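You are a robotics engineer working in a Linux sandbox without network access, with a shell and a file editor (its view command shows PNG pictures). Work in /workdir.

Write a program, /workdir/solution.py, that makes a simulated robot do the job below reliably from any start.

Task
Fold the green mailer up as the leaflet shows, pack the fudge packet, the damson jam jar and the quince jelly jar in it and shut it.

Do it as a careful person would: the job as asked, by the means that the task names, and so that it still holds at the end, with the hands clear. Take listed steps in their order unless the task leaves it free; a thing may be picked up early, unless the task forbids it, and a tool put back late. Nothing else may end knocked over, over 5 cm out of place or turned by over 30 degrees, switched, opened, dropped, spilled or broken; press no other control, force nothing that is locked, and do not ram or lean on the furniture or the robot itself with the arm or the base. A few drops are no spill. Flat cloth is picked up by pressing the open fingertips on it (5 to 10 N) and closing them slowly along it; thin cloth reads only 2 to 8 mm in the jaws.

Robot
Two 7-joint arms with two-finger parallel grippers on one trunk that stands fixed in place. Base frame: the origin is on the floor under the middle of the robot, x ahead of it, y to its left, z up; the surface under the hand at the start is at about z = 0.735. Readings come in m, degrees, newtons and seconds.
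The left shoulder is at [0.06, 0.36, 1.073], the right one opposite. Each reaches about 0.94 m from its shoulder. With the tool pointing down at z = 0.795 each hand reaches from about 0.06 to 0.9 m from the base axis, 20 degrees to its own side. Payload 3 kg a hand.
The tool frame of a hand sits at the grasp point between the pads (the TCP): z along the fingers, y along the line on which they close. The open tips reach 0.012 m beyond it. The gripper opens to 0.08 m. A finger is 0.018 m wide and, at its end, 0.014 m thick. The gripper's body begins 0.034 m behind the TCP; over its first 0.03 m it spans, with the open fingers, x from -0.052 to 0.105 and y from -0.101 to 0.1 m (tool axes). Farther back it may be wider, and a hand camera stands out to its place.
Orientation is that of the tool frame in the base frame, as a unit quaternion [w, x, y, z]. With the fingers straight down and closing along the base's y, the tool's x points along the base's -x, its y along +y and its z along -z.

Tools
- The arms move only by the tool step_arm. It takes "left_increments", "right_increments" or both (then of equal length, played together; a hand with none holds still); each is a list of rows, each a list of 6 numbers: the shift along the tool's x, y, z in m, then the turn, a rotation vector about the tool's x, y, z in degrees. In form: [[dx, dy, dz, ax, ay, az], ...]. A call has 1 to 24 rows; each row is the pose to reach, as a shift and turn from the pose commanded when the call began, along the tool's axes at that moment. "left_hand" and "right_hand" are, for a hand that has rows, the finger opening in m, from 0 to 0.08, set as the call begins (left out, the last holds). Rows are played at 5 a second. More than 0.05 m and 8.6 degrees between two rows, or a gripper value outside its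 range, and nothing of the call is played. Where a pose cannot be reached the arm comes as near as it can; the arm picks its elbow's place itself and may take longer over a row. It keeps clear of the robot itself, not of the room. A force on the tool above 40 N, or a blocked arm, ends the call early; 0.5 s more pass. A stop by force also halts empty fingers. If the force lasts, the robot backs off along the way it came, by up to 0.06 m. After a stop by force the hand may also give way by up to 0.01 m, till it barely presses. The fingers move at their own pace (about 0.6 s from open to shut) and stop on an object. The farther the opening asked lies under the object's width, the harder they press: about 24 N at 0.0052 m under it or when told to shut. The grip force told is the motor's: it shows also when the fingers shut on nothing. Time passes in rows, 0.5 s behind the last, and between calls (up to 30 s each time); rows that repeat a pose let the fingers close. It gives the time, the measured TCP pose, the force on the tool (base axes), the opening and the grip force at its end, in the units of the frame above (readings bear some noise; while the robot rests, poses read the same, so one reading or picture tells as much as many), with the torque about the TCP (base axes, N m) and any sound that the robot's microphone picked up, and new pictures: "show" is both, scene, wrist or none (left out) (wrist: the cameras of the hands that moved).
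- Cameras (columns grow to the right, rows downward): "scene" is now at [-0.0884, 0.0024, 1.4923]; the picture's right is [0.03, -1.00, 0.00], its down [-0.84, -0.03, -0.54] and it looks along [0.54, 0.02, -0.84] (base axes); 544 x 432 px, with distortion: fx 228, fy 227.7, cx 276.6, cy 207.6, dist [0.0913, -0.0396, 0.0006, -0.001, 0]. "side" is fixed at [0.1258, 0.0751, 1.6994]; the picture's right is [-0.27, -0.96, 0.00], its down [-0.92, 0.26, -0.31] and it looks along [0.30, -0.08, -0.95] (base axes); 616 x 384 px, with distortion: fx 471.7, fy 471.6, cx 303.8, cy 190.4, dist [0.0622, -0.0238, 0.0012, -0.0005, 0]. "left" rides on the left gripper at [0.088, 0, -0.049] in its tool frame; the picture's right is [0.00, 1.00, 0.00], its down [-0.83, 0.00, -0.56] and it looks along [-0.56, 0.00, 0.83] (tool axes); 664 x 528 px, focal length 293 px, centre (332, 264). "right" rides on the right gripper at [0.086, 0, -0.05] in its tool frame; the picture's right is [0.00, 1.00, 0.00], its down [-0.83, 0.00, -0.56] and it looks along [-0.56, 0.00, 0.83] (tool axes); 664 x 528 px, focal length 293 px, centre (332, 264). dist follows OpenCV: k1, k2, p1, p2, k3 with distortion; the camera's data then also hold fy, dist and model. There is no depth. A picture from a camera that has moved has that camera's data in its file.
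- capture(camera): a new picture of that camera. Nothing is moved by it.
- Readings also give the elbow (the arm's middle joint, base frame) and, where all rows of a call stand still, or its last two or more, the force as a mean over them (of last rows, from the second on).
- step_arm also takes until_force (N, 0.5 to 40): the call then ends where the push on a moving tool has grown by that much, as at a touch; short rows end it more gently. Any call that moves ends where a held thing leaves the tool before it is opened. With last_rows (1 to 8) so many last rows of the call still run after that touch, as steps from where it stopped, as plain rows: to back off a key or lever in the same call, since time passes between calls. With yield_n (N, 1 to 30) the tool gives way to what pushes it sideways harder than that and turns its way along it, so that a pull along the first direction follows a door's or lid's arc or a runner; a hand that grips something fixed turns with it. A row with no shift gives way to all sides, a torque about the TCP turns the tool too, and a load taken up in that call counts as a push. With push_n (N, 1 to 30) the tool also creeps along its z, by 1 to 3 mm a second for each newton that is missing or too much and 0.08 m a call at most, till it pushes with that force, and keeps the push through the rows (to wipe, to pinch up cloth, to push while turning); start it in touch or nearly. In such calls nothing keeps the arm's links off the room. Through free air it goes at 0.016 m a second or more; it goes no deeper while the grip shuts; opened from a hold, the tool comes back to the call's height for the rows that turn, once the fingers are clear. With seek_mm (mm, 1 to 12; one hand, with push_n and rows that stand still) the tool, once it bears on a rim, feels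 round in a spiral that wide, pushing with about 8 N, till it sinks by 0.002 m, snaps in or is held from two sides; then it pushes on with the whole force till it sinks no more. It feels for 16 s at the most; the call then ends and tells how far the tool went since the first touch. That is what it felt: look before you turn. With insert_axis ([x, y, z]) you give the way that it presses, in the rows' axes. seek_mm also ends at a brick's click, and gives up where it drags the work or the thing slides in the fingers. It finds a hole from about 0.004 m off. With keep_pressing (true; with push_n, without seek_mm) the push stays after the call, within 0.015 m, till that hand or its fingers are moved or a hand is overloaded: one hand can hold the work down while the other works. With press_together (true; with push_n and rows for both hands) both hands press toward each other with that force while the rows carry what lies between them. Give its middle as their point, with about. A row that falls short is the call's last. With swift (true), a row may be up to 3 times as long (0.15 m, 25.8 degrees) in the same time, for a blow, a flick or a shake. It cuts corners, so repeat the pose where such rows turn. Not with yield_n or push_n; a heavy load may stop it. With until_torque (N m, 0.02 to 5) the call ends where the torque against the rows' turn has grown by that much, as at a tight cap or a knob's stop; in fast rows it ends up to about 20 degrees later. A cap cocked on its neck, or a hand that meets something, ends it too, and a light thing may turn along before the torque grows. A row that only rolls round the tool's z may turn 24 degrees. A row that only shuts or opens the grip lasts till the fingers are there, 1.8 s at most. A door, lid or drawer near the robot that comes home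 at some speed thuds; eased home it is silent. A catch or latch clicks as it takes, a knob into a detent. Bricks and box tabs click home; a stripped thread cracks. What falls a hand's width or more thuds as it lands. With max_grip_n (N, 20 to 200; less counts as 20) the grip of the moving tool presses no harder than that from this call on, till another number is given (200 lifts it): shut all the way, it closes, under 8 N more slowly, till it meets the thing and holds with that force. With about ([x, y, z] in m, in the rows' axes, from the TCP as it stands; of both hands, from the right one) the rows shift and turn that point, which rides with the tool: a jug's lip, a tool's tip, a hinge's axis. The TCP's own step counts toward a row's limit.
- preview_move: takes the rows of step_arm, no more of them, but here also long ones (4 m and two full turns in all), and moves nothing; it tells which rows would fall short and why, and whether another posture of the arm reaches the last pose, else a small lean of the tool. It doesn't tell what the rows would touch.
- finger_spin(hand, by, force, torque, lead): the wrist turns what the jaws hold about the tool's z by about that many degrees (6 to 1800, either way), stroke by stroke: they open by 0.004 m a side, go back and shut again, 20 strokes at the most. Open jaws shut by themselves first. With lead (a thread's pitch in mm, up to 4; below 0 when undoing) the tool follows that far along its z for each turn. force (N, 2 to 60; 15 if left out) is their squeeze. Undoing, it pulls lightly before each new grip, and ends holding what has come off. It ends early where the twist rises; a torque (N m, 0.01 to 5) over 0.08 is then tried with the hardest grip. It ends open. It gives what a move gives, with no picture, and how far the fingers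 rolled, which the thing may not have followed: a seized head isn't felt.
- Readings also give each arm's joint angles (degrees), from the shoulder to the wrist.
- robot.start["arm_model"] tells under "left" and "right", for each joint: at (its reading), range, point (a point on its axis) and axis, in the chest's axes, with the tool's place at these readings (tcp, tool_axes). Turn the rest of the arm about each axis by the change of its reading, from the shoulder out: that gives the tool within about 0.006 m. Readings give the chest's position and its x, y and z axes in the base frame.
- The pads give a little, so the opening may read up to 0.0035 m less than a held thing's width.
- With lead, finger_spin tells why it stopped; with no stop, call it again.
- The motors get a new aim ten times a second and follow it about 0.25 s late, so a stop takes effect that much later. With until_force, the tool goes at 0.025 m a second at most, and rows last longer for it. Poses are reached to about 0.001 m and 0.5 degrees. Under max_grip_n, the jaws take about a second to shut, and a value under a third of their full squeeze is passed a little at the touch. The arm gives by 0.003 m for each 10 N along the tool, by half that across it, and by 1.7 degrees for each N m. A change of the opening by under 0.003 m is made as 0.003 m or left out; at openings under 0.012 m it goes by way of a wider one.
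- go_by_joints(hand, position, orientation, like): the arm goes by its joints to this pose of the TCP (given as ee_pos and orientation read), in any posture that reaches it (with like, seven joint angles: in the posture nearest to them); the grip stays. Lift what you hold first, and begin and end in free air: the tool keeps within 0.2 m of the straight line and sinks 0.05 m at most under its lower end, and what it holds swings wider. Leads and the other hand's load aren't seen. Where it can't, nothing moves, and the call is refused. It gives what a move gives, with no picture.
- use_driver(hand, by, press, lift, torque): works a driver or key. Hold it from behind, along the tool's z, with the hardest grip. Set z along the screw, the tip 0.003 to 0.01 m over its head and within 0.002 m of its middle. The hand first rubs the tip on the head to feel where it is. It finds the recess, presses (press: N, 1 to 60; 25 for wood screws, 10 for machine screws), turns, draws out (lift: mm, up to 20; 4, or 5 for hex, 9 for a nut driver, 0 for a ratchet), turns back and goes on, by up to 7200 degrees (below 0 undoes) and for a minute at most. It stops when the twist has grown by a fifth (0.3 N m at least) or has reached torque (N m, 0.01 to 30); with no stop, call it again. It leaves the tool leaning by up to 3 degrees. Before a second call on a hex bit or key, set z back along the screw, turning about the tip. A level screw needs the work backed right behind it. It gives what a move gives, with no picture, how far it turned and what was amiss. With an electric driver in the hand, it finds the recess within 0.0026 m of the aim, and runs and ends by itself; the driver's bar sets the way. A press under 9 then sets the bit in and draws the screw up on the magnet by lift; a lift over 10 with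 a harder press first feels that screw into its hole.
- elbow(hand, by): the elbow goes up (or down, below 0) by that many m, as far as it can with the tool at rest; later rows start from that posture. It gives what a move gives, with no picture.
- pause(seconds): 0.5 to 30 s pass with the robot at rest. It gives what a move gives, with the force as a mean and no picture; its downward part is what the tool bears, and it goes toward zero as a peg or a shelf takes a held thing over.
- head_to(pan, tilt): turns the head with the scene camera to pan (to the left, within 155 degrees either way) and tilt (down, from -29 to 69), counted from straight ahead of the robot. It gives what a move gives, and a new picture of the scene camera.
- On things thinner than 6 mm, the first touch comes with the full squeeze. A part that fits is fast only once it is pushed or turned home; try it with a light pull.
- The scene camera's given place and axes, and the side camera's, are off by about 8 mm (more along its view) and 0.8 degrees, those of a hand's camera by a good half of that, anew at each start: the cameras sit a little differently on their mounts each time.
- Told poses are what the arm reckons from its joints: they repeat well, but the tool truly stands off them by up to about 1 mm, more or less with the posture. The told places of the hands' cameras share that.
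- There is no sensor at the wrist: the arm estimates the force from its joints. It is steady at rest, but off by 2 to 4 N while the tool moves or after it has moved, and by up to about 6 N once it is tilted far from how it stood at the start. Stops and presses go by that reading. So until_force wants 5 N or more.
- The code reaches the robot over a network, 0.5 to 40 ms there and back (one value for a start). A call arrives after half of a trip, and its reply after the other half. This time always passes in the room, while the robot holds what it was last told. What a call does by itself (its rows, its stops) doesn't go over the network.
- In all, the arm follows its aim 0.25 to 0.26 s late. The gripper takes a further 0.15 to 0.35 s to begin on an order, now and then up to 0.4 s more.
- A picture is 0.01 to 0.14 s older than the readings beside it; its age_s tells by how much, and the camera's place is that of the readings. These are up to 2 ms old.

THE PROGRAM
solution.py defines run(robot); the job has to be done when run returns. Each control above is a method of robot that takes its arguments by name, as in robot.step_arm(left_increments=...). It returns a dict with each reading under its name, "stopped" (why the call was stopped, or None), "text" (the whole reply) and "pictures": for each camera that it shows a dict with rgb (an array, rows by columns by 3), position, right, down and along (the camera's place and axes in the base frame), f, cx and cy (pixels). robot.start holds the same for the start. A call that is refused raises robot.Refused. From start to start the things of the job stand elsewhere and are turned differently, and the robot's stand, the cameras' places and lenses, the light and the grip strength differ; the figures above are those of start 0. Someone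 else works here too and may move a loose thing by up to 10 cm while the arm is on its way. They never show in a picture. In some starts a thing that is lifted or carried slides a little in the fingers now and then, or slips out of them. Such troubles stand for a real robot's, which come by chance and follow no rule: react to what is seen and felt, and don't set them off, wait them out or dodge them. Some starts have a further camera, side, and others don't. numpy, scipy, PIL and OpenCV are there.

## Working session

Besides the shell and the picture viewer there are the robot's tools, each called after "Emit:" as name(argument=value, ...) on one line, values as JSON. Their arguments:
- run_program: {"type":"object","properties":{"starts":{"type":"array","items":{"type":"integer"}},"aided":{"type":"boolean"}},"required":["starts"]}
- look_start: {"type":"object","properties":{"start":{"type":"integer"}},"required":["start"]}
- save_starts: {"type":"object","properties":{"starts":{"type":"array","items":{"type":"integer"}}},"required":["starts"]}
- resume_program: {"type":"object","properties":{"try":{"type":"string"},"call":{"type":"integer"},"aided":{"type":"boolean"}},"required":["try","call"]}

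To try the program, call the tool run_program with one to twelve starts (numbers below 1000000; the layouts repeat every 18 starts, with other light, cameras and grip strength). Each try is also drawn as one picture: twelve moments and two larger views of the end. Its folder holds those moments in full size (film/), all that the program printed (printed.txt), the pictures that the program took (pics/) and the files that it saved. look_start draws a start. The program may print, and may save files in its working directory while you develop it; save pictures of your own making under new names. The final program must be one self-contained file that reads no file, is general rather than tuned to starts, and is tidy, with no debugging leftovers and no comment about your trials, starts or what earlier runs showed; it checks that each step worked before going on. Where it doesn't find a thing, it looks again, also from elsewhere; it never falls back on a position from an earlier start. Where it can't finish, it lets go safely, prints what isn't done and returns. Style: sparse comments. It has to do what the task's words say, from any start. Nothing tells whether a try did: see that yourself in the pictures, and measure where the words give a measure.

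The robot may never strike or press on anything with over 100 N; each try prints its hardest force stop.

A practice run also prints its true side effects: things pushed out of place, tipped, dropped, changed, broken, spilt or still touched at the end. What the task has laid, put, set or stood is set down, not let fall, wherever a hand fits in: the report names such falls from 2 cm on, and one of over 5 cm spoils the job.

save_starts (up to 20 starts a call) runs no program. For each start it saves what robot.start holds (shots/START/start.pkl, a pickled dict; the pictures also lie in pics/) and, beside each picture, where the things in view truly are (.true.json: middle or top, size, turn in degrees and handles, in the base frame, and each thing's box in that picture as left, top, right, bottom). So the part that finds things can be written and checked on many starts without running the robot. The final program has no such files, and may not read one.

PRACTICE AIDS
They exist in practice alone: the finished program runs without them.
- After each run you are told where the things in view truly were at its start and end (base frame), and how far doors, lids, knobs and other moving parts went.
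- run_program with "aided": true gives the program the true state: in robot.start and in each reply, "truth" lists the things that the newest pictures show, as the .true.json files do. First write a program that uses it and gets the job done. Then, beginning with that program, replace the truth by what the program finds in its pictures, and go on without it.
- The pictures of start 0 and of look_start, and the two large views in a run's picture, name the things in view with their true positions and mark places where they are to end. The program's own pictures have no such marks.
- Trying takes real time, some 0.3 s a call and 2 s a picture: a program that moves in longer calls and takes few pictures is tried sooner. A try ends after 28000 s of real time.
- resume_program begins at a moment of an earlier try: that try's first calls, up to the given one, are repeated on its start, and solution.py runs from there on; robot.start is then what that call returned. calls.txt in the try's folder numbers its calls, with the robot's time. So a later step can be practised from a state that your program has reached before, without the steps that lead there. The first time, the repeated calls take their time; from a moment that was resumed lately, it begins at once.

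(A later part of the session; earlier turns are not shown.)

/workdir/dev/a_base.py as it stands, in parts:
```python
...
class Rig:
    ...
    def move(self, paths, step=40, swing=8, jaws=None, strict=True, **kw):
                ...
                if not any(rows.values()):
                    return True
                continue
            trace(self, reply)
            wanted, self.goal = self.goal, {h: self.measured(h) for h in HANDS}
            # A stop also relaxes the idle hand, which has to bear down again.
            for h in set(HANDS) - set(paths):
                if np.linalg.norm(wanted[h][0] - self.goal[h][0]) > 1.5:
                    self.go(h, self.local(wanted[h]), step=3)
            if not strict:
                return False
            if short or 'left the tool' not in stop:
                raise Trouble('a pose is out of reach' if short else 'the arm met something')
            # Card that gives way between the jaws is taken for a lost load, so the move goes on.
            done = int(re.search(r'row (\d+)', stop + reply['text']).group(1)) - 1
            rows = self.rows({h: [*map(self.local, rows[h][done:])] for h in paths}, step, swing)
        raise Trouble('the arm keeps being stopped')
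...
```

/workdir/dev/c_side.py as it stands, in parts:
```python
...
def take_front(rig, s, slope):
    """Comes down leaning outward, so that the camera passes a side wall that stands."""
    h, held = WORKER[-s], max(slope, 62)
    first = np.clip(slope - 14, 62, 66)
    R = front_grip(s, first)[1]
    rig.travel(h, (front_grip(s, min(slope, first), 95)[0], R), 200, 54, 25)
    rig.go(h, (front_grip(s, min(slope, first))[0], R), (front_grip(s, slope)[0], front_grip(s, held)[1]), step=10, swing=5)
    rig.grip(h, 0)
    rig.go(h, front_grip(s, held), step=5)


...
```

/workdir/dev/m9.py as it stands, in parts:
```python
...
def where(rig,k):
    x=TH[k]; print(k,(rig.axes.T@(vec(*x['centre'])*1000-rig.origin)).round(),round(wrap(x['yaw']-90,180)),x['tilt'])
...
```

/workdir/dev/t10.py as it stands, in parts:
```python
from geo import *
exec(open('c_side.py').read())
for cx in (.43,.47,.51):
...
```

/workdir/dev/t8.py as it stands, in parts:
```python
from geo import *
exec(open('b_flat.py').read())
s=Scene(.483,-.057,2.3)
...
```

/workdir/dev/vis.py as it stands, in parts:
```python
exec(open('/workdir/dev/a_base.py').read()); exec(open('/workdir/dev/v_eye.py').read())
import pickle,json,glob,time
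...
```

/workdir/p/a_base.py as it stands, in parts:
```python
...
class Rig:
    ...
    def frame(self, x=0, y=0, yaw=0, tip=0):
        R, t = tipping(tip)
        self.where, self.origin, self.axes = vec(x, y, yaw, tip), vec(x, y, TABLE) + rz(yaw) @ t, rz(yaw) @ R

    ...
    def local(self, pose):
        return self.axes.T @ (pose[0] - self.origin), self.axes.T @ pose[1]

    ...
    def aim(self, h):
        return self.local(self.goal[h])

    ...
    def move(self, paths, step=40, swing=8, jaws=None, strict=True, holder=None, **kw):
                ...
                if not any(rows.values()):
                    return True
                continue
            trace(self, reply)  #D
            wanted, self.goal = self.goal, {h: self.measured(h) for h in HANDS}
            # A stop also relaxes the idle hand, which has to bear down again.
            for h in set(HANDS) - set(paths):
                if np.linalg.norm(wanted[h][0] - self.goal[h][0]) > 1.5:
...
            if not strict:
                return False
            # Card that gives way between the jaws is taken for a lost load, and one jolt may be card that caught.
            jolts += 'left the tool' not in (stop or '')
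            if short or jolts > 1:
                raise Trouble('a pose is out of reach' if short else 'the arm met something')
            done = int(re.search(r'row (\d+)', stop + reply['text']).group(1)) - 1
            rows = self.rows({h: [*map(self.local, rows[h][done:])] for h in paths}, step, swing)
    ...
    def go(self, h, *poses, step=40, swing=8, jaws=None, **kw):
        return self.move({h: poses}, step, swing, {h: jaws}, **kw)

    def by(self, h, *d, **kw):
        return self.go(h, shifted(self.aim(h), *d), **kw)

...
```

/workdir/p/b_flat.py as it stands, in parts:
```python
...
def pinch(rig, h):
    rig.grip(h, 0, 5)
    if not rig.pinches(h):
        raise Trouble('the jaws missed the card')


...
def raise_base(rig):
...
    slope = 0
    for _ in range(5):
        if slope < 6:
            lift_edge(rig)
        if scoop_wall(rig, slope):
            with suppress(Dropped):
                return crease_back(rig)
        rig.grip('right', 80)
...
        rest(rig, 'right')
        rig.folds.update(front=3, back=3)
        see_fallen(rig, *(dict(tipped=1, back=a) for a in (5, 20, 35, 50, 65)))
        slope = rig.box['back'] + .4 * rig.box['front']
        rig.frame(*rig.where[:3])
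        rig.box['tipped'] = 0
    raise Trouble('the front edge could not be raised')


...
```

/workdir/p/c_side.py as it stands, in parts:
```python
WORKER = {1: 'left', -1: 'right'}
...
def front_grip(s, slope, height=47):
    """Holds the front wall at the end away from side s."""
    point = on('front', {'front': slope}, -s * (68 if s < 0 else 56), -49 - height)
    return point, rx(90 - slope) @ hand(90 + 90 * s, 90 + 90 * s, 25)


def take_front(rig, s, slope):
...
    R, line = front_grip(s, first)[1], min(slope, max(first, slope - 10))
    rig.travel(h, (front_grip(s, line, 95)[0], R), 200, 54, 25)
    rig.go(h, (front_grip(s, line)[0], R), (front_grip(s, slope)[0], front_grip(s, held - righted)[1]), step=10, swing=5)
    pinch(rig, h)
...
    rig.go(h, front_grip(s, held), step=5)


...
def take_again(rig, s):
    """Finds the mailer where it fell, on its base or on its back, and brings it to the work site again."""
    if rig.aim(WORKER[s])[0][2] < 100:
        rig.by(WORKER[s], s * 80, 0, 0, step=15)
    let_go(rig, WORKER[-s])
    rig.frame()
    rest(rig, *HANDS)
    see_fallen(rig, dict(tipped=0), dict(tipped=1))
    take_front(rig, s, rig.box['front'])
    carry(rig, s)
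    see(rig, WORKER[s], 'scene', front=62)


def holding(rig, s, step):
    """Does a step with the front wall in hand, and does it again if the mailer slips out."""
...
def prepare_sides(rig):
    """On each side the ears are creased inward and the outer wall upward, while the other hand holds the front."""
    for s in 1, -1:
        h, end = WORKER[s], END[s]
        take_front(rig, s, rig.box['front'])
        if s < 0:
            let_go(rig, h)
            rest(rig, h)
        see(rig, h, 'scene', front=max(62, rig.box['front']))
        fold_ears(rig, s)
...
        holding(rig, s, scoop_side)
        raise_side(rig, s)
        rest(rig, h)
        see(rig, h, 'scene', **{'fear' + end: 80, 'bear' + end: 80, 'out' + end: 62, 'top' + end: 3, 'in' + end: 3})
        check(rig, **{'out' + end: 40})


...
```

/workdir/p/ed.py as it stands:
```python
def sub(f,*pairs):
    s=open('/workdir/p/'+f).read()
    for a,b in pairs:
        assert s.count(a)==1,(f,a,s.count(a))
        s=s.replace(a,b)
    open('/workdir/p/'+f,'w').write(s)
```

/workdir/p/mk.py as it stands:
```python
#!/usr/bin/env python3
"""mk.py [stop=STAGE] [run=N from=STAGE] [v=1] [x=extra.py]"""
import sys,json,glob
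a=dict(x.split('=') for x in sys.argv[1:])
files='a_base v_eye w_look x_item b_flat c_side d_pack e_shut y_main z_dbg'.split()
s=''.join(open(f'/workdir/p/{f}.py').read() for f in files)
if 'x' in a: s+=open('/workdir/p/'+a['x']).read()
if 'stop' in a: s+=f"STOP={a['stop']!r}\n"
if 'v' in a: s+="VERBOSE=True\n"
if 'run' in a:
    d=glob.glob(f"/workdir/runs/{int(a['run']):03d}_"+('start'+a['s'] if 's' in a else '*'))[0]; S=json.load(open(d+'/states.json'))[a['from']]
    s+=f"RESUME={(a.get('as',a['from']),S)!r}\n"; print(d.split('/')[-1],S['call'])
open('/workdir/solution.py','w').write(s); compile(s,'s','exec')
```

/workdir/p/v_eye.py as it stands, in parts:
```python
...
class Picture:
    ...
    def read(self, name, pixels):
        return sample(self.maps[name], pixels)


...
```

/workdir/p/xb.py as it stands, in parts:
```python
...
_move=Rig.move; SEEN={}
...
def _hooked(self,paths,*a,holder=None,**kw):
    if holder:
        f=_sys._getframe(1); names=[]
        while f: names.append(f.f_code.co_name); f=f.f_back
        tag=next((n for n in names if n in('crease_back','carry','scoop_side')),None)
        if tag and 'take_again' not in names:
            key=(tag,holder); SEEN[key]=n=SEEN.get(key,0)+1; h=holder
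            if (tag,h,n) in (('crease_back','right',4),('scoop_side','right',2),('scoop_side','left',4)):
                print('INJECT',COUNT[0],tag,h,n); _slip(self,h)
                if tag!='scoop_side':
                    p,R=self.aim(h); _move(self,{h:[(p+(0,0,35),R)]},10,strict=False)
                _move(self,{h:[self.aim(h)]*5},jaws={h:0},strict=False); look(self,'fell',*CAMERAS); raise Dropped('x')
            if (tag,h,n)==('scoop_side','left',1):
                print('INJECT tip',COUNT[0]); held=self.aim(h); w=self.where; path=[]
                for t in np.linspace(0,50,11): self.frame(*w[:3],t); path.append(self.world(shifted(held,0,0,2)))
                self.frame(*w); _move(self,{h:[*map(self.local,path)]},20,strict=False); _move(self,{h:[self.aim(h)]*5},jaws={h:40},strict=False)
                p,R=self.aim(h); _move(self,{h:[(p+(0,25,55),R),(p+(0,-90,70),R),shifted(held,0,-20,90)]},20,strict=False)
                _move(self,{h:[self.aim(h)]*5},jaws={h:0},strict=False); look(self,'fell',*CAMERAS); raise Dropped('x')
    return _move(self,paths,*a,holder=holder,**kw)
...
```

Emit:
run_program(starts=[7,12], aided=true)

```text
start 7: the program ran to its end; ended at 696 s after 401 calls; force stops 0; side effects: treat box front is still touched; picture: runs/162_start7/film.png
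truly, at the start (base frame, m): green mailer middle [0.478, 0.077, 0.736], turned -85.0 degrees; fudge packet middle [0.514, -0.33, 0.744], turned -1.0 degrees; green mailer inside top [0.482, 0.078, 0.738], turned -85.0 degrees; damson jam jar middle [0.391, 0.252, 0.755], turned -52.0 degrees; quince jelly jar middle [0.541, 0.461, 0.755], turned -59.0 degrees; green mailer right lid wing middle [0.645, -0.012, 0.736], turned to 0.0 degrees (shut 90.0, open 0.0); green mailer left inner wall middle [0.463, 0.268, 0.736], turned to -0.0 degrees (shut 90.0, open 0.0); green mailer right back ear middle [0.566, -0.025, 0.736], turned to 0.0 degrees (shut 90.0, open 0.0); green mailer left wall top middle [0.466, 0.234, 0.736], turned to -0.0 degrees (shut 90.0, open 0.0); green mailer right inner wall middle [0.494, -0.113, 0.736], turned to -0.0 degrees (shut 90.0, open 0.0); green mailer right wall top middle [0.491, -0.079, 0.736], turned to -0.0 degrees (shut 90.0, open 0.0); green mailer left outer wall middle [0.469, 0.2, 0.736], turned to -0.0 degrees (shut 90.0, open 0.0); green mailer right outer wall middle [0.488, -0.045, 0.736], turned to -0.0 degrees (shut 90.0, open 0.0); leaflet middle [0.889, 0.055, 0.868], turned -89.0 degrees; green mailer left back ear middle [0.548, 0.192, 0.736], turned to 0.0 degrees (shut 90.0, open 0.0); green mailer lid middle [0.637, 0.09, 0.736], turned to -0.0 degrees (shut 90.0, open 0.0)
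truly, at the end (base frame, m): green mailer middle [0.457, 0.014, 0.781], turned 92.0 degrees; fudge packet middle [0.558, -0.32, 0.744], turned 0.0 degrees; green mailer inside top [0.454, 0.014, 0.778], turned 92.0 degrees; damson jam jar middle [0.419, 0.48, 0.755], turned -53.0 degrees; quince jelly jar middle [0.541, 0.461, 0.755], turned -59.0 degrees; green mailer right front ear middle [0.445, 0.103, 0.838], turned to 85.3 degrees (shut 90.0, open 0.0); green mailer front wall middle [0.466, 0.015, 0.851], turned to 58.3 degrees (shut 90.0, open 0.0); green mailer right outer wall middle [0.431, 0.121, 0.792], turned to 56.8 degrees (shut 90.0, open 0.0); green mailer right wall top middle [0.405, 0.14, 0.806], turned to 0.2 degrees (shut 90.0, open 0.0); green mailer right inner wall middle [0.379, 0.157, 0.819], turned to 0.8 degrees (shut 90.0, open 0.0); green mailer right back ear middle [0.401, 0.105, 0.757], turned to 75.3 degrees (shut 90.0, open 0.0); green mailer back wall middle [0.402, 0.012, 0.738], turned to 61.2 degrees (shut 90.0, open 0.0); green mailer left front ear middle [0.454, -0.084, 0.842], turned to 57.8 degrees (shut 90.0, open 0.0); green mailer left inner wall middle [0.463, -0.177, 0.783], turned to 1.0 degrees (shut 90.0, open 0.0); green mailer left wall top middle [0.463, -0.143, 0.783], turned to 0.8 degrees (shut 90.0, open 0.0); green mailer right lid wing middle [0.32, 0.111, 0.736], turned to 0.8 degrees (shut 90.0, open 0.0)
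truly, parts that move: green mailer right lid wing turns from 90 (shut) to 0 (open) degrees: 0 at the start, 0 to 0.8 on the way, 0.8 at the end; green mailer left inner wall turns from 90 (shut) to 0 (open) degrees: -0 at the start, -0.2 to 2.8 on the way, 1 at the end; green mailer right back ear turns from 90 (shut) to 0 (open) degrees: 0 at the start, 0 to 138.2 on the way, 75.3 at the end; green mailer left wall top turns from 90 (shut) to 0 (open) degrees: -0 at the start, -0.3 to 3.2 on the way, 0.8 at the end; green mailer right inner wall turns from 90 (shut) to 0 (open) degrees: -0 at the start, -0.4 to 7.3 on the way, 0.8 at the end; green mailer right wall top turns from 90 (shut) to 0 (open) degrees: -0 at the start, -0.5 to 8.2 on the way, 0.2 at the end; green mailer left outer wall turns from 90 (shut) to 0 (open) degrees: -0 at the start, -0 to 4.2 on the way, 0 at the end; green mailer right outer wall turns from 90 (shut) to 0 (open) degrees: -0 at the start, -0.3 to 111.8 on the way, 56.8 at the end
FAILED 401 Trouble('a pose is out of reach') ['prepare_sides:1071', 'holding:1012', 'take_again:1002', 'take_front:973', 'go:224', '_hooked:1539', 'move:218']

start 12: the program ran to its end; ended at 342 s after 203 calls; force stops 0; side effects: treat box front is still touched; treat box lid is still touched; picture: runs/162_start12/film.png
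truly, at the start (base frame, m): green mailer middle [0.546, 0.035, 0.736], turned 119.0 degrees; fudge packet middle [0.486, -0.326, 0.744], turned 70.0 degrees; green mailer inside top [0.543, 0.033, 0.738], turned 119.0 degrees; damson jam jar middle [0.48, 0.433, 0.755], turned -137.0 degrees; quince jelly jar middle [0.571, 0.271, 0.755], turned 5.0 degrees; green mailer right inner wall middle [0.452, 0.201, 0.736], turned to -0.0 degrees (shut 90.0, open 0.0); green mailer left lid wing middle [0.458, -0.133, 0.736], turned to 0.0 degrees (shut 90.0, open 0.0); green mailer left back ear middle [0.531, -0.099, 0.736], turned to 0.0 degrees (shut 90.0, open 0.0); green mailer right wall top middle [0.469, 0.172, 0.736], turned to -0.0 degrees (shut 90.0, open 0.0); green mailer left inner wall middle [0.64, -0.132, 0.736], turned to -0.0 degrees (shut 90.0, open 0.0); green mailer left wall top middle [0.623, -0.102, 0.736], turned to -0.0 degrees (shut 90.0, open 0.0); green mailer left outer wall middle [0.606, -0.072, 0.736], turned to -0.0 degrees (shut 90.0, open 0.0); green mailer right outer wall middle [0.486, 0.141, 0.736], turned to -0.0 degrees (shut 90.0, open 0.0); green mailer right front ear middle [0.561, 0.168, 0.736], turned to -0.0 degrees (shut 90.0, open 0.0); green mailer lid middle [0.407, -0.044, 0.736], turned to -0.0 degrees (shut 90.0, open 0.0); green mailer back wall middle [0.476, -0.005, 0.736], turned to -0.0 degrees (shut 90.0, open 0.0)
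truly, at the end (base frame, m): green mailer middle [0.482, 0.039, 0.787], turned 1.0 degrees; fudge packet middle [0.558, -0.32, 0.744], turned 0.0 degrees; green mailer inside top [0.482, 0.039, 0.783], turned 1.0 degrees; damson jam jar middle [0.458, 0.48, 0.755], turned -137.0 degrees; quince jelly jar middle [0.579, 0.481, 0.755], turned 5.0 degrees; green mailer front wall middle [0.481, 0.069, 0.861], turned to -2.5 degrees (shut 90.0, open 0.0); green mailer tuck flap middle [0.478, 0.205, 0.737], turned to 0.3 degrees (shut 90.0, open 0.0); green mailer lid middle [0.48, 0.13, 0.736], turned to 4.9 degrees (shut 90.0, open 0.0); green mailer right front ear middle [0.59, 0.071, 0.86], turned to 0.0 degrees (shut 90.0, open 0.0); green mailer left lid wing middle [0.377, 0.127, 0.736], turned to 0.0 degrees (shut 90.0, open 0.0); green mailer right outer wall middle [0.605, 0.042, 0.787], turned to 0.3 degrees (shut 90.0, open 0.0); green mailer back wall middle [0.482, 0.051, 0.739], turned to 108.0 degrees (shut 90.0, open 0.0); green mailer left back ear middle [0.373, 0.047, 0.739], turned to 0.1 degrees (shut 90.0, open 0.0); green mailer left front ear middle [0.373, 0.066, 0.86], turned to 0.0 degrees (shut 90.0, open 0.0); green mailer right wall top middle [0.639, 0.043, 0.787], turned to 0.1 degrees (shut 90.0, open 0.0); green mailer right back ear middle [0.591, 0.052, 0.739], turned to 0.3 degrees (shut 90.0, open 0.0)
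truly, parts that move: green mailer right inner wall turns from 90 (shut) to 0 (open) degrees: -0 at the start, -0 to -0 on the way, 0 at the end; green mailer left lid wing turns from 90 (shut) to 0 (open) degrees: 0 at the start, 0 to 0.1 on the way, 0 at the end; green mailer left back ear turns from 90 (shut) to 0 (open) degrees: 0 at the start, 0 to 0.1 on the way, 0.1 at the end; green mailer right wall top turns from 90 (shut) to 0 (open) degrees: -0 at the start, -0 to 0.2 on the way, 0.1 at the end; green mailer left inner wall turns from 90 (shut) to 0 (open) degrees: -0 at the start, -0 to -0 on the way, 0 at the end; green mailer left wall top turns from 90 (shut) to 0 (open) degrees: -0 at the start, -0 to 0.1 on the way, 0.1 at the end; green mailer left outer wall turns from 90 (shut) to 0 (open) degrees: -0 at the start, -0 to 0.3 on the way, 0.3 at the end; green mailer right outer wall turns from 90 (shut) to 0 (open) degrees: -0 at the start, -0 to 0.4 on the way, 0.3 at the end
FAILED 203 Trouble('a pose is out of reach') ['crease_walls:938', 'raise_base:911', 'crease_back:899', 'bend:885', 'go:224', '_hooked:1530', 'move:212', 'go:224', '_hooked:1539', 'move:218']
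```

```bash
cd /workdir; n=$(ls runs | tail -1 | cut -c1-3); for d in runs/${n}_*; do echo == $d; sed -n '/crease_walls/,$p' $d/log.txt | grep -v ' roll[0-9]' | cut -c1-170; done
```

```text
== runs/162_start12
@ 130 crease_walls t=207 room [134, 70]
155 under back=31 |2,13,0.3 t31
INJECT 163 crease_back right 2
171 fell back=28 |2,12,0.4 t28
fallen [(np.float64(0.58), 4), (np.float64(0.83), 27), (np.float64(0.83), 27), (np.float64(0.83), 27), (np.float64(0.19), 71)]
180 see 0.79 at 483,-20,2 err -1.2,-6.5,-0.3 back=28 t28
185 under back=32 |1,10,0.1 t32
INJECT 199 crease_back right 6
  MSG 202 right hand out of reach, approached as far as the arm can: row 2 (row 2: the arm would meet the other arm; short by 0.008 m and 0.0 degrees)
  l p=[-45 201 17] F=[-4 -1 16] o=69 q=[ 16 26  1 144 98 42 13]
  r p=[ 40 103 134] F=[-1 -2 1] o=16 q=[ 60 34 -16 101  2 53 43]
  MSG 203 left hand out of reach, approached as far as the arm can: row 2 (row 2: the arm would meet the other arm; short by 0.005 m and 1.0 degrees)
  l p=[-45 201 17] F=[-5 -1 18] o=69 q=[ 16 26  1 144 98 42 13]
  r p=[ 40 103 134] F=[-1 -2 1] o=16 q=[ 60 34 -16 101  2 53 43]
FAILED 203 Trouble('a pose is out of reach') ['crease_walls:938', 'raise_base:911', 'crease_back:899', 'bend:885', 'go:224', '_hooked:1530', 'move:212', 'go:224', '_hooke
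== runs/162_start7
@ 100 crease_walls t=162 room [83, 53]
125 under back=31 |1,12,-0.2 t32
INJECT 133 crease_back right 2
141 fell back=28 |1,10,-0.1 t28
fallen [(np.float64(0.83), 25), (np.float64(0.82), 25), (np.float64(0.82), 26), (np.float64(0.82), 26), (np.float64(0.15), 64)]
150 see 0.84 at 482,-24,-1 err -1.4,-5.7,0.2 back=28 t28
155 under back=32 |1,10,-0.4 t32
INJECT 170 crease_back right 6
  MSG 173 right hand out of reach, approached as far as the arm can: row 2 (row 2: the arm would meet the other arm; short by 0.008 m and 0.0 degrees)
  l p=[-45 200 17] F=[-1 0 15] o=70 q=[ 15 26  1 142 94 43 15]
  r p=[ 40 103 133] F=[0 0 0] o=16 q=[ 59 34 -16 102  2 53 44]
179 fell front=-4 back=105 lid=5 |1,108,5.0 t110
fallen [(np.float64(0.41), 5), (np.float64(0.5), 7), (np.float64(0.29), 30), (np.float64(0.8), 65), (np.float64(0.8), 65)]
188 see 0.79 at 484,10,1 err -4.7,-39.4,-2.2 back=66 t67
193 under front=-4 back=66 |2,48,-1.0 t67
221 see 0.90 at 482,-30,-1 err -0.2,1.5,0.4 front=75 back=61 
INJECT 221 carry right 1
228 fell front=61 back=62 |-38,-12,-90.6 
fallen [(np.float64(0.89), 61), (np.float64(0.23), 68)]
239 see 0.85 at 482,-28,-1 err 0.1,2.1,0.2 front=61 back=62 
248 see 0.83 at 470,10,90 err 1.4,0.2,0.2 front=62 back=61 
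256 see 0.89 at 470,8,90 err 0.2,0.3,0.2 front=62? back=62? 
@ 256 prepare_sides t=461 room [84, 182]
264 see 0.84 at 470,8,90 err 1.4,0.0,0.4 front=62 back=61(-6) 
INJECT 276 scoop_side right 2
282 fell front=50 back=57 fearR=55 bearR=58 |-3,4,-0.3 t26
fallen [(np.float64(0.36), 56), (np.float64(0.93), 57)]
294 see 0.93 at 435,8,89 err -1.4,-37.8,0.5 front=54 back=83?(-26) fearR=55(-3) bearR=58(+9) t57
304 see 0.89 at 470,12,90 err 1.2,0.4,0.1 front=61 back=59 fearR=55(+25) bearR=58(+22) 
318 see 0.85 at 470,11,90 err 0.2,0.5,0.2 front=62 back=51 fearR=93(-11) bearR=58?(+21) outR=64(-5) inR=1(+6) 
330 see 0.90 at 470,10,91 err -1.1,0.4,0.2 front=62 back=51 fearR=90(-8) bearR=76 outR=64 
INJECT tip 341
348 fell front=61 back=119? fearL=58 bearL=59 fearR=85 bearR=76 outR=59 |-0,54,9.4 t59
fallen [(np.float64(0.31), 48), (np.float64(0.92), 59)]
360 see 0.90 at 415,7,101 err -4.2,-55.1,-8.1 front=61 back=119?(-60) fearL=58 bearL=59(+7) fearR=85(-4) bearR=76(+3) outR=59 t59
370 see 0.87 at 470,8,90 err -0.3,-0.0,0.6 front=62 back=59 fearL=58(+22) bearL=59(+22) fearR=85 bearR=76(+4) outR=59 
INJECT 376 scoop_side left 4
382 fell front=46 back=64? fearL=58 bearL=59 outL=4 topL=3 inL=3 fearR=85 bearR=75 outR=57 |8,15,3.7 t20
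fallen [(np.float64(0.3), 48), (np.float64(0.93), 58)]
394 see 0.92 at 419,11,100 err -2.9,-53.3,-7.6 front=50 back=118?(-60) fearL=58 bearL=59(+6) fearR=85 bearR=75(+4) outR=57 t58
  MSG 401 left hand out of reach, approached as far as the arm can: row 2 (row 2: joint 6 at its end (1 is at the shoulder); short by 0.004 m and 0.0 degrees)
  l p=[ 67 -78 39] F=[-1 3 -1] o=3 q=[ 8 19 24 158  0 -32 -66]
  r p=[-258 -143  79] F=[-1 -1 1] o=0 q=[-27  3 21 147 71 70 32]
FAILED 401 Trouble('a pose is out of reach') ['prepare_sides:1071', 'holding:1012', 'take_again:1002', 'take_front:973', 'go:224', '_hooked:1539', 'move:218']
```

```bash
cd /workdir/p; python3 - <<'E'
exec(open('ed.py').read())
sub('c_side.py',
('''    """Comes down leaning outward, so that the camera passes a side wall that stands."""
    h, held = WORKER[-s], max(slope, 62)
    first = np.clip(slope - 14, 62, 66)
''','''    """Comes down leaning outward, so that the camera passes a side wall that stands. A tipped mailer is partly righted."""
    h, held, righted = WORKER[-s], max(slope, 62), rig.where[3] / 3
    first = np.clip(slope - 14, 62, 66) - righted
'''),
("front_grip(s, held)[1]), step=10, swing=5)\n    pinch(rig, h)\n","front_grip(s, held - righted)[1]), step=10, swing=5)\n    pinch(rig, h)\n    rig.frame(*rig.where - (0, 0, 0, righted))\n"),
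("rig.folds.update({'fear' + end: 80, 'bear' + end: 80})","rig.folds.update({'fear' + end: 58, 'bear' + end: 58})"),
("**{'out' + end: 62,","**{'fear' + end: 80, 'bear' + end: 80, 'out' + end: 62,"),
("front=max(62, rig.box['front']))\n\n\ndef holding","front=62)\n\n\ndef holding"))
sub('b_flat.py',
("        rig.by('right', *(-50 * rig.aim('right')[1][:, 2]), step=15)\n","        _, y, z = -50 * rig.aim('right')[1][:, 2]\n        rig.by('right', 0, min(y, -10), z, step=15, strict=False)\n"),
('"""Gets hold of the front wall and creases the back. If the wall is missed or slips out, it is taken as it then stands."""','"""Takes the front wall and creases the back. A wall that is missed or slips out is taken again as it then stands."""'))
sub('a_base.py',("self.go(h, self.local(wanted[h]), step=3)","self.go(h, self.local(wanted[h]), step=3, strict=strict)"))
sub('xb.py',("('crease_back','right',2),('crease_back','right',6),('carry','right',1),","('crease_back','right',4),"),("(p-35*R[:,2],R)]},10,strict=False)","(p+(0,0,35),R)]},10,strict=False)"),
("""                    if tag=='crease_back': _move(self,{h:[(p-35*R[:,2]+(0,-10,10),R)]},10,strict=False)\n""",""))
E
./mk.py x=xb.py stop=pack
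```

```text
(no output)
```

Emit:
run_program(starts=[7,12], aided=true)

```text
start 7: the program ran to its end; ended at 830 s after 451 calls; force stops 0; side effects: none; picture: runs/163_start7/film.png
truly, at the start (base frame, m): green mailer middle [0.478, 0.077, 0.736], turned -85.0 degrees; fudge packet middle [0.514, -0.33, 0.744], turned -1.0 degrees; green mailer inside top [0.482, 0.078, 0.738], turned -85.0 degrees; damson jam jar middle [0.391, 0.252, 0.755], turned -52.0 degrees; quince jelly jar middle [0.541, 0.461, 0.755], turned -59.0 degrees; green mailer right lid wing middle [0.645, -0.012, 0.736], turned to 0.0 degrees (shut 90.0, open 0.0); green mailer left inner wall middle [0.463, 0.268, 0.736], turned to -0.0 degrees (shut 90.0, open 0.0); green mailer right back ear middle [0.566, -0.025, 0.736], turned to 0.0 degrees (shut 90.0, open 0.0); green mailer left wall top middle [0.466, 0.234, 0.736], turned to -0.0 degrees (shut 90.0, open 0.0); green mailer right inner wall middle [0.494, -0.113, 0.736], turned to -0.0 degrees (shut 90.0, open 0.0); green mailer right wall top middle [0.491, -0.079, 0.736], turned to -0.0 degrees (shut 90.0, open 0.0); green mailer left outer wall middle [0.469, 0.2, 0.736], turned to -0.0 degrees (shut 90.0, open 0.0); green mailer right outer wall middle [0.488, -0.045, 0.736], turned to -0.0 degrees (shut 90.0, open 0.0); leaflet middle [0.889, 0.055, 0.868], turned -89.0 degrees; green mailer left back ear middle [0.548, 0.192, 0.736], turned to 0.0 degrees (shut 90.0, open 0.0); green mailer lid middle [0.637, 0.09, 0.736], turned to -0.0 degrees (shut 90.0, open 0.0)
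truly, at the end (base frame, m): green mailer middle [0.473, 0.008, 0.736], turned 87.0 degrees; fudge packet middle [0.558, -0.319, 0.744], turned 0.0 degrees; green mailer inside top [0.469, 0.008, 0.738], turned 87.0 degrees; damson jam jar middle [0.42, 0.479, 0.755], turned -53.0 degrees; quince jelly jar middle [0.541, 0.461, 0.755], turned -59.0 degrees; green mailer right lid wing middle [0.428, 0.113, 0.847], turned to 1.4 degrees (shut 90.0, open 0.0); green mailer left lid wing middle [0.416, -0.091, 0.846], turned to -0.4 degrees (shut 90.0, open 0.0); green mailer left wall top middle [0.468, -0.079, 0.8], turned to 89.2 degrees (shut 90.0, open 0.0); green mailer right wall top middle [0.478, 0.096, 0.8], turned to 90.3 degrees (shut 90.0, open 0.0); green mailer left outer wall middle [0.468, -0.083, 0.768], turned to 89.6 degrees (shut 90.0, open 0.0); green mailer right outer wall middle [0.478, 0.099, 0.768], turned to 89.6 degrees (shut 90.0, open 0.0); green mailer left front ear middle [0.496, -0.081, 0.767], turned to 89.4 degrees (shut 90.0, open 0.0); green mailer left inner wall middle [0.468, -0.076, 0.769], turned to 90.1 degrees (shut 90.0, open 0.0); green mailer right back ear middle [0.45, 0.097, 0.767], turned to 89.4 degrees (shut 90.0, open 0.0); green mailer left back ear middle [0.44, -0.078, 0.767], turned to 89.4 degrees (shut 90.0, open 0.0); green mailer right inner wall middle [0.477, 0.092, 0.769], turned to 89.0 degrees (shut 90.0, open 0.0)
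truly, parts that move: green mailer right lid wing turns from 90 (shut) to 0 (open) degrees: 0 at the start, 0 to 3.9 on the way, 1.4 at the end; green mailer left inner wall turns from 90 (shut) to 0 (open) degrees: -0 at the start, -0.2 to 118.4 on the way, 90.1 at the end; green mailer right back ear turns from 90 (shut) to 0 (open) degrees: 0 at the start, 0 to 133.7 on the way, 89.4 at the end; green mailer left wall top turns from 90 (shut) to 0 (open) degrees: -0 at the start, -0.3 to 90 on the way, 89.2 at the end; green mailer right inner wall turns from 90 (shut) to 0 (open) degrees: -0 at the start, -0.4 to 110.6 on the way, 89 at the end; green mailer right wall top turns from 90 (shut) to 0 (open) degrees: -0 at the start, -0.5 to 99.2 on the way, 90.3 at the end; green mailer left outer wall turns from 90 (shut) to 0 (open) degrees: -0 at the start, -0.1 to 112 on the way, 89.6 at the end; green mailer right outer wall turns from 90 (shut) to 0 (open) degrees: -0 at the start, -0.4 to 111.6 on the way, 89.6 at the end

start 12: the program ran to its end; ended at 889 s after 492 calls; force stops 0; side effects: none; picture: runs/163_start12/film.png
truly, at the start (base frame, m): green mailer middle [0.546, 0.035, 0.736], turned 119.0 degrees; fudge packet middle [0.486, -0.326, 0.744], turned 70.0 degrees; green mailer inside top [0.543, 0.033, 0.738], turned 119.0 degrees; damson jam jar middle [0.48, 0.433, 0.755], turned -137.0 degrees; quince jelly jar middle [0.571, 0.271, 0.755], turned 5.0 degrees; green mailer right inner wall middle [0.452, 0.201, 0.736], turned to -0.0 degrees (shut 90.0, open 0.0); green mailer left lid wing middle [0.458, -0.133, 0.736], turned to 0.0 degrees (shut 90.0, open 0.0); green mailer left back ear middle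 [0.531, -0.099, 0.736], turned to 0.0 degrees (shut 90.0, open 0.0); green mailer right wall top middle [0.469, 0.172, 0.736], turned to -0.0 degrees (shut 90.0, open 0.0); green mailer left inner wall middle [0.64, -0.132, 0.736], turned to -0.0 degrees (shut 90.0, open 0.0); green mailer left wall top middle [0.623, -0.102, 0.736], turned to -0.0 degrees (shut 90.0, open 0.0); green mailer left outer wall middle [0.606, -0.072, 0.736], turned to -0.0 degrees (shut 90.0, open 0.0); green mailer right outer wall middle [0.486, 0.141, 0.736], turned to -0.0 degrees (shut 90.0, open 0.0); green mailer right front ear middle [0.561, 0.168, 0.736], turned to -0.0 degrees (shut 90.0, open 0.0); green mailer lid middle [0.407, -0.044, 0.736], turned to -0.0 degrees (shut 90.0, open 0.0); green mailer back wall middle [0.476, -0.005, 0.736], turned to -0.0 degrees (shut 90.0, open 0.0)
truly, at the end (base frame, m): green mailer middle [0.475, 0.008, 0.736], turned 86.0 degrees; fudge packet middle [0.559, -0.32, 0.744], turned 0.0 degrees; green mailer inside top [0.471, 0.008, 0.738], turned 86.0 degrees; damson jam jar middle [0.458, 0.48, 0.755], turned -137.0 degrees; quince jelly jar middle [0.578, 0.48, 0.755], turned 6.0 degrees; green mailer right lid wing middle [0.432, 0.114, 0.847], turned to 1.4 degrees (shut 90.0, open 0.0); green mailer left lid wing middle [0.415, -0.091, 0.846], turned to -1.4 degrees (shut 90.0, open 0.0); green mailer left wall top middle [0.468, -0.08, 0.8], turned to 88.8 degrees (shut 90.0, open 0.0); green mailer right wall top middle [0.482, 0.095, 0.8], turned to 90.3 degrees (shut 90.0, open 0.0); green mailer left outer wall middle [0.468, -0.083, 0.768], turned to 89.6 degrees (shut 90.0, open 0.0); green mailer left front ear middle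 [0.496, -0.082, 0.767], turned to 89.4 degrees (shut 90.0, open 0.0); green mailer right outer wall middle [0.482, 0.098, 0.768], turned to 89.6 degrees (shut 90.0, open 0.0); green mailer left inner wall middle [0.469, -0.076, 0.769], turned to 90.5 degrees (shut 90.0, open 0.0); green mailer right back ear middle [0.454, 0.097, 0.767], turned to 89.4 degrees (shut 90.0, open 0.0); green mailer left back ear middle [0.44, -0.078, 0.767], turned to 89.4 degrees (shut 90.0, open 0.0); green mailer right inner wall middle [0.481, 0.091, 0.769], turned to 89.0 degrees (shut 90.0, open 0.0)
truly, parts that move: green mailer right inner wall turns from 90 (shut) to 0 (open) degrees: -0 at the start, -0.4 to 111.1 on the way, 89 at the end; green mailer left lid wing turns from 90 (shut) to 0 (open) degrees: 0 at the start, -1.7 to 0.5 on the way, -1.4 at the end; green mailer left back ear turns from 90 (shut) to 0 (open) degrees: 0 at the start, 0 to 135.1 on the way, 89.4 at the end; green mailer right wall top turns from 90 (shut) to 0 (open) degrees: -0 at the start, -0.4 to 99.2 on the way, 90.3 at the end; green mailer left inner wall turns from 90 (shut) to 0 (open) degrees: -0 at the start, -0.3 to 119.2 on the way, 90.5 at the end; green mailer left wall top turns from 90 (shut) to 0 (open) degrees: -0 at the start, -0.4 to 89.8 on the way, 88.8 at the end; green mailer left outer wall turns from 90 (shut) to 0 (open) degrees: -0 at the start, -0.4 to 112.9 on the way, 89.6 at the end; green mailer right outer wall turns from 90 (shut) to 0 (open) degrees: -0 at the start, -0.2 to 112.5 on the way, 89.6 at the end
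```

```bash
cd /workdir; n=$(ls runs | tail -1 | cut -c1-3); for d in runs/${n}_*; do echo == $d; sed -n '/crease_walls/,$p' $d/log.txt | grep -v ' roll[0-9]' | cut -c1-150; done
```

```text
== runs/163_start12
@ 130 crease_walls t=208 room [134, 70]
155 under back=31 |2,13,0.3 t31
INJECT 169 crease_back right 4
176 fell front=-4 back=105 lid=5 |0,112,5.5 t110
fallen [(np.float64(0.43), 5), (np.float64(0.24), -6), (np.float64(0.33), 18), (np.float64(0.67), 64), (np.float64(0.85), 64)]
185 see 0.85 at 484,12,4 err -3.5,-39.1,-2.4 back=65 t66
190 under back=65 |0,47,-0.8 t66
218 see 0.91 at 484,-28,1 err 0.2,1.4,-0.1 front=75 back=61 
226 see 0.89 at 471,8,90 err 0.7,-0.1,-0.1 front=61? back=62? 
@ 226 prepare_sides t=436 room [134, 179]
234 see 0.92 at 471,9,90 err 1.2,-0.1,-0.3 front=62 back=61 
INJECT 246 scoop_side right 2
252 fell front=50 back=58 fearR=55 bearR=58 |-1,-9,0.1 
fallen [(np.float64(0.91), 57), (np.float64(0.08), 56)]
264 see 0.90 at 480,9,90 err -0.4,-0.6,-0.1 front=49? back=58? fearR=55(+7) bearR=58(+5) 
273 see 0.84 at 469,11,90 err 0.7,-0.2,-0.2 front=62 back=58 fearR=55(+7) bearR=58 
287 see 0.87 at 469,10,91 err 0.2,0.4,-0.1 front=61 back=50 fearR=93(-13) bearR=58?(+22) outR=64(-5) inR=1(+8) 
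299 see 0.90 at 468,11,90 err -0.7,-0.5,0.1 front=62 back=51 fearR=92(-12) bearR=77(+4) outR=64(-4) topR=0(+7) inR=1(+5) 
INJECT tip 310
317 fell front=62 back=118? fearL=57 bearL=60 fearR=88 bearR=77 outR=60 |-2,55,8.7 t59
fallen [(np.float64(0.34), 63), (np.float64(0.91), 58)]
329 see 0.90 at 414,8,99 err -4.5,-54.6,-8.4 front=62 back=118?(-60) fearL=57 bearL=60 fearR=88(-7) bearR=77(+7) outR=60 t59
339 see 0.84 at 470,9,91 err 1.0,-0.9,0.4 front=64 back=57 fearL=56 bearL=60 fearR=79(+3) bearR=76(+7) outR=60(-8) topR=0(+10) inR=1(+10) t1
INJECT 345 scoop_side left 4
351 fell front=44 back=64? fearL=56 bearL=60 fearR=79 bearR=76 outR=58 |15,17,4.0 t22
fallen [(np.float64(0.32), 48), (np.float64(0.87), 55)]
363 see 0.88 at 417,19,99 err -3.0,-50.9,-7.8 front=50 back=114?(-59) fearL=56 bearL=59 fearR=79(+4) bearR=76(+9) outR=57 t56
373 see 0.86 at 470,8,90 err 0.2,-0.7,0.0 front=61 back=56 fearL=56 bearL=59 fearR=79(+3) bearR=76(+5) outR=58(-5) topR=-0(+7) inR=1(+7) 
387 see 0.85 at 470,8,90 err 1.1,-0.3,-0.1 front=62 back=50 fearL=94(-13) bearL=59?(+21) outL=65(-5) inL=1(+6) fearR=79 bearR=76(+4) outR=58(-3) topR=
@ 387 lock_left t=713 room [81, 322]
401 palm g=0.3 op63.6 [-87.  -8.  43.] [-2.  4. 14.] [-0.85 -0.84  0.09]
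413 lid g=0.7 op63.6 [-87. -10.  43.] [-1. -3. 10.] [-0.31 -0.63 -0.23]
414 shut g=40.8 op11.7 [-87.  -8.  43.] [-3. -1. 12.] [-0.23 -0.99  0.04]
415 square g=41.6 op8.9 [-90.  -8.  43.] [-4.  0.  9.] [-0.15  0.03 -0.7 ]
442 seat g=0.1 op23.6 [-86. -15.  38.] [-7.  3. 29.] [-1.07 -0.14 -0.16]
449 see 0.85 at 472,10,86 err 0.7,-0.5,0.2 front=88? back=91? fearL=90 bearL=59?(+31) outL=90 topL=89 inL=90 fearR=85(-3) bearR=87(-6) outR=55(-4) top
@ 449 lock_right t=814 room [134, 388]
459 hooked g=0.1 op64.0 [86. -7. 46.] [-0.  2.  1.] [-0.25  0.24  0.11]
460 shut g=40.5 op9.3 [86. -7. 47.] [0. 2. 4.] [-0.29  0.91 -0.02]
485 seat g=0.0 op23.9 [ 80. -11.  39.] [ 5.  7. 27.] [-1.09  0.15  0.2 ]
492 see 0.88 at 475,8,86 err 0.6,-0.1,0.0 front=90? back=90? fearL=89 bearL=89 outL=90 topL=89 inL=90 fearR=85?(+5) bearR=89 outR=90 topR=90 inR=89 
@ 492 pack t=889 room [135, 477]
== runs/163_start7
@ 101 crease_walls t=166 room [84, 54]
126 under back=31 |1,13,-0.1 t31
INJECT 140 crease_back right 4
147 fell back=104 lid=5 |0,112,5.0 t109
fallen [(np.float64(0.39), 5), (np.float64(0.3), 24), (np.float64(0.35), 24), (np.float64(0.81), 64), (np.float64(0.8), 64)]
156 see 0.82 at 484,10,1 err -4.3,-37.7,-1.8 back=64 t65
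161 under back=64 |2,46,-1.2 t65
189 see 0.91 at 481,-29,-1 err -0.4,1.6,0.6 front=75 back=60 
197 see 0.82 at 470,10,89 err 1.1,0.7,0.5 front=63? back=60? 
@ 197 prepare_sides t=394 room [83, 150]
205 see 0.83 at 469,10,89 err 1.6,-0.2,0.3 front=62 back=60(-5) 
INJECT 217 scoop_side right 2
223 fell front=50 back=57 fearR=55 bearR=58 |-3,3,-0.1 t26
fallen [(np.float64(0.4), 55), (np.float64(0.92), 57)]
235 see 0.91 at 438,8,89 err -1.5,-37.7,0.4 front=54 back=83?(-26) fearR=55 bearR=58(-3) t57
245 see 0.93 at 470,12,90 err 1.2,0.7,0.2 front=62 back=56 fearR=55 bearR=58? 
259 see 0.89 at 469,12,91 err 0.1,0.5,0.3 front=62 back=50 fearR=93(-11) bearR=58?(+22) outR=64(-4) inR=1(+5) 
271 see 0.91 at 468,12,91 err -1.6,0.7,0.4 front=61 back=51 fearR=88(-6) bearR=76 outR=64 
INJECT tip 282
289 fell front=62 back=118? fearL=57 bearL=59 fearR=88 bearR=75 outR=58 |-2,54,8.7 t59
fallen [(np.float64(0.3), 47), (np.float64(0.92), 59)]
301 see 0.90 at 414,8,100 err -5.5,-53.9,-8.1 front=62 back=118?(-60) fearL=57 bearL=59 fearR=88(-7) bearR=75 outR=58 t59
311 see 0.83 at 471,9,91 err -1.0,-0.4,0.7 front=62 back=57 fearL=56 bearL=58 fearR=83(-4) bearR=75 outR=59 t1
INJECT 317 scoop_side left 4
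323 fell front=44 back=62? fearL=56 bearL=58 fearR=83 bearR=75 outR=57 |10,17,3.8 t21
fallen [(np.float64(0.32), 45), (np.float64(0.93), 57)]
335 see 0.92 at 416,11,100 err -4.2,-52.8,-7.6 front=50 back=118?(-60) fearL=56 bearL=58 fearR=83 bearR=75 outR=57 t57
345 see 0.81 at 470,9,90 err -0.8,0.1,0.4 front=62 back=57 fearL=56 bearL=58 fearR=83 bearR=75(+4) outR=58 
359 see 0.86 at 469,10,90 err -1.4,-0.3,0.6 front=61 back=50 fearL=93(-11) bearL=58?(+23) outL=64(-3) inL=1(+6) fearR=83 bearR=75 outR=58 
@ 359 lock_left t=677 room [31, 294]
373 palm g=0.2 op64.0 [-87.  -7.  43.] [-2.  1. 14.] [-0.53 -1.13  0.13]
385 lid g=0.2 op64.0 [-87.  -9.  43.] [-0. -3. 12.] [-0.42 -0.94 -0.11]
386 shut g=25.6 op12.6 [-86.  -9.  43.] [-1. -2. 12.] [-0.4  -1.13  0.17]
387 square g=25.5 op9.0 [-88.  -7.  43.] [-4.  1. 12.] [ 0.04 -0.19 -0.44]
407 seat g=0.0 op24.6 [-85. -12.  39.] [-3.  3. 27.] [-0.68 -0.32 -0.16]
414 see 0.93 at 472,10,87 err -0.3,0.4,0.3 front=88? back=90? fearL=90 bearL=58?(+32) outL=90 topL=89 inL=90 fearR=87(-7) bearR=87(-17) outR=57(-6) to
@ 414 lock_right t=769 room [84, 360]
424 hooked g=0.4 op64.0 [88. -8. 46.] [-0.  1. -2.] [-0.1   0.07  0.05]
425 shut g=25.6 op9.7 [86. -7. 47.] [-5.  1.  1.] [ 0.08  0.22 -0.19]
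444 seat g=0.1 op23.7 [ 85. -13.  38.] [ 3.  5. 28.] [-0.71 -0.01 -0.02]
451 see 0.89 at 473,8,87 err 0.1,1.0,0.1 front=89? back=90? fearL=89 bearL=89 outL=90 topL=89 inL=90 fearR=87?(+3) bearR=89 outR=90 topR=90 inR=89 
@ 451 pack t=829 room [86, 435]
```

```bash
cd /workdir/p; ./fin.py; cp ../solution.py ../sol_clean2.py; grep -n '#' ../solution.py | cut -c1-170
```

```text
undefined set()
unused {None, 'run', '_'}
long [] lines 1396 prints 3
15:# Corners of the gripper's body, plug and camera in the tool frame.
76:# Parent panel, point and axis of each crease, in the mailer's own frame: x along the base, y toward the lid.
207:            # A stop also relaxes the idle hand, which has to bear down again.
213:            # Card that gives way between the jaws is taken for a lost load, and one jolt may be card that caught.
443:        # Cut edges of card and shaded sides of the packet look like wood, so only the face turned to the camera counts.
1108:            # Rolling outward lifts a tab that drags on the base.
```

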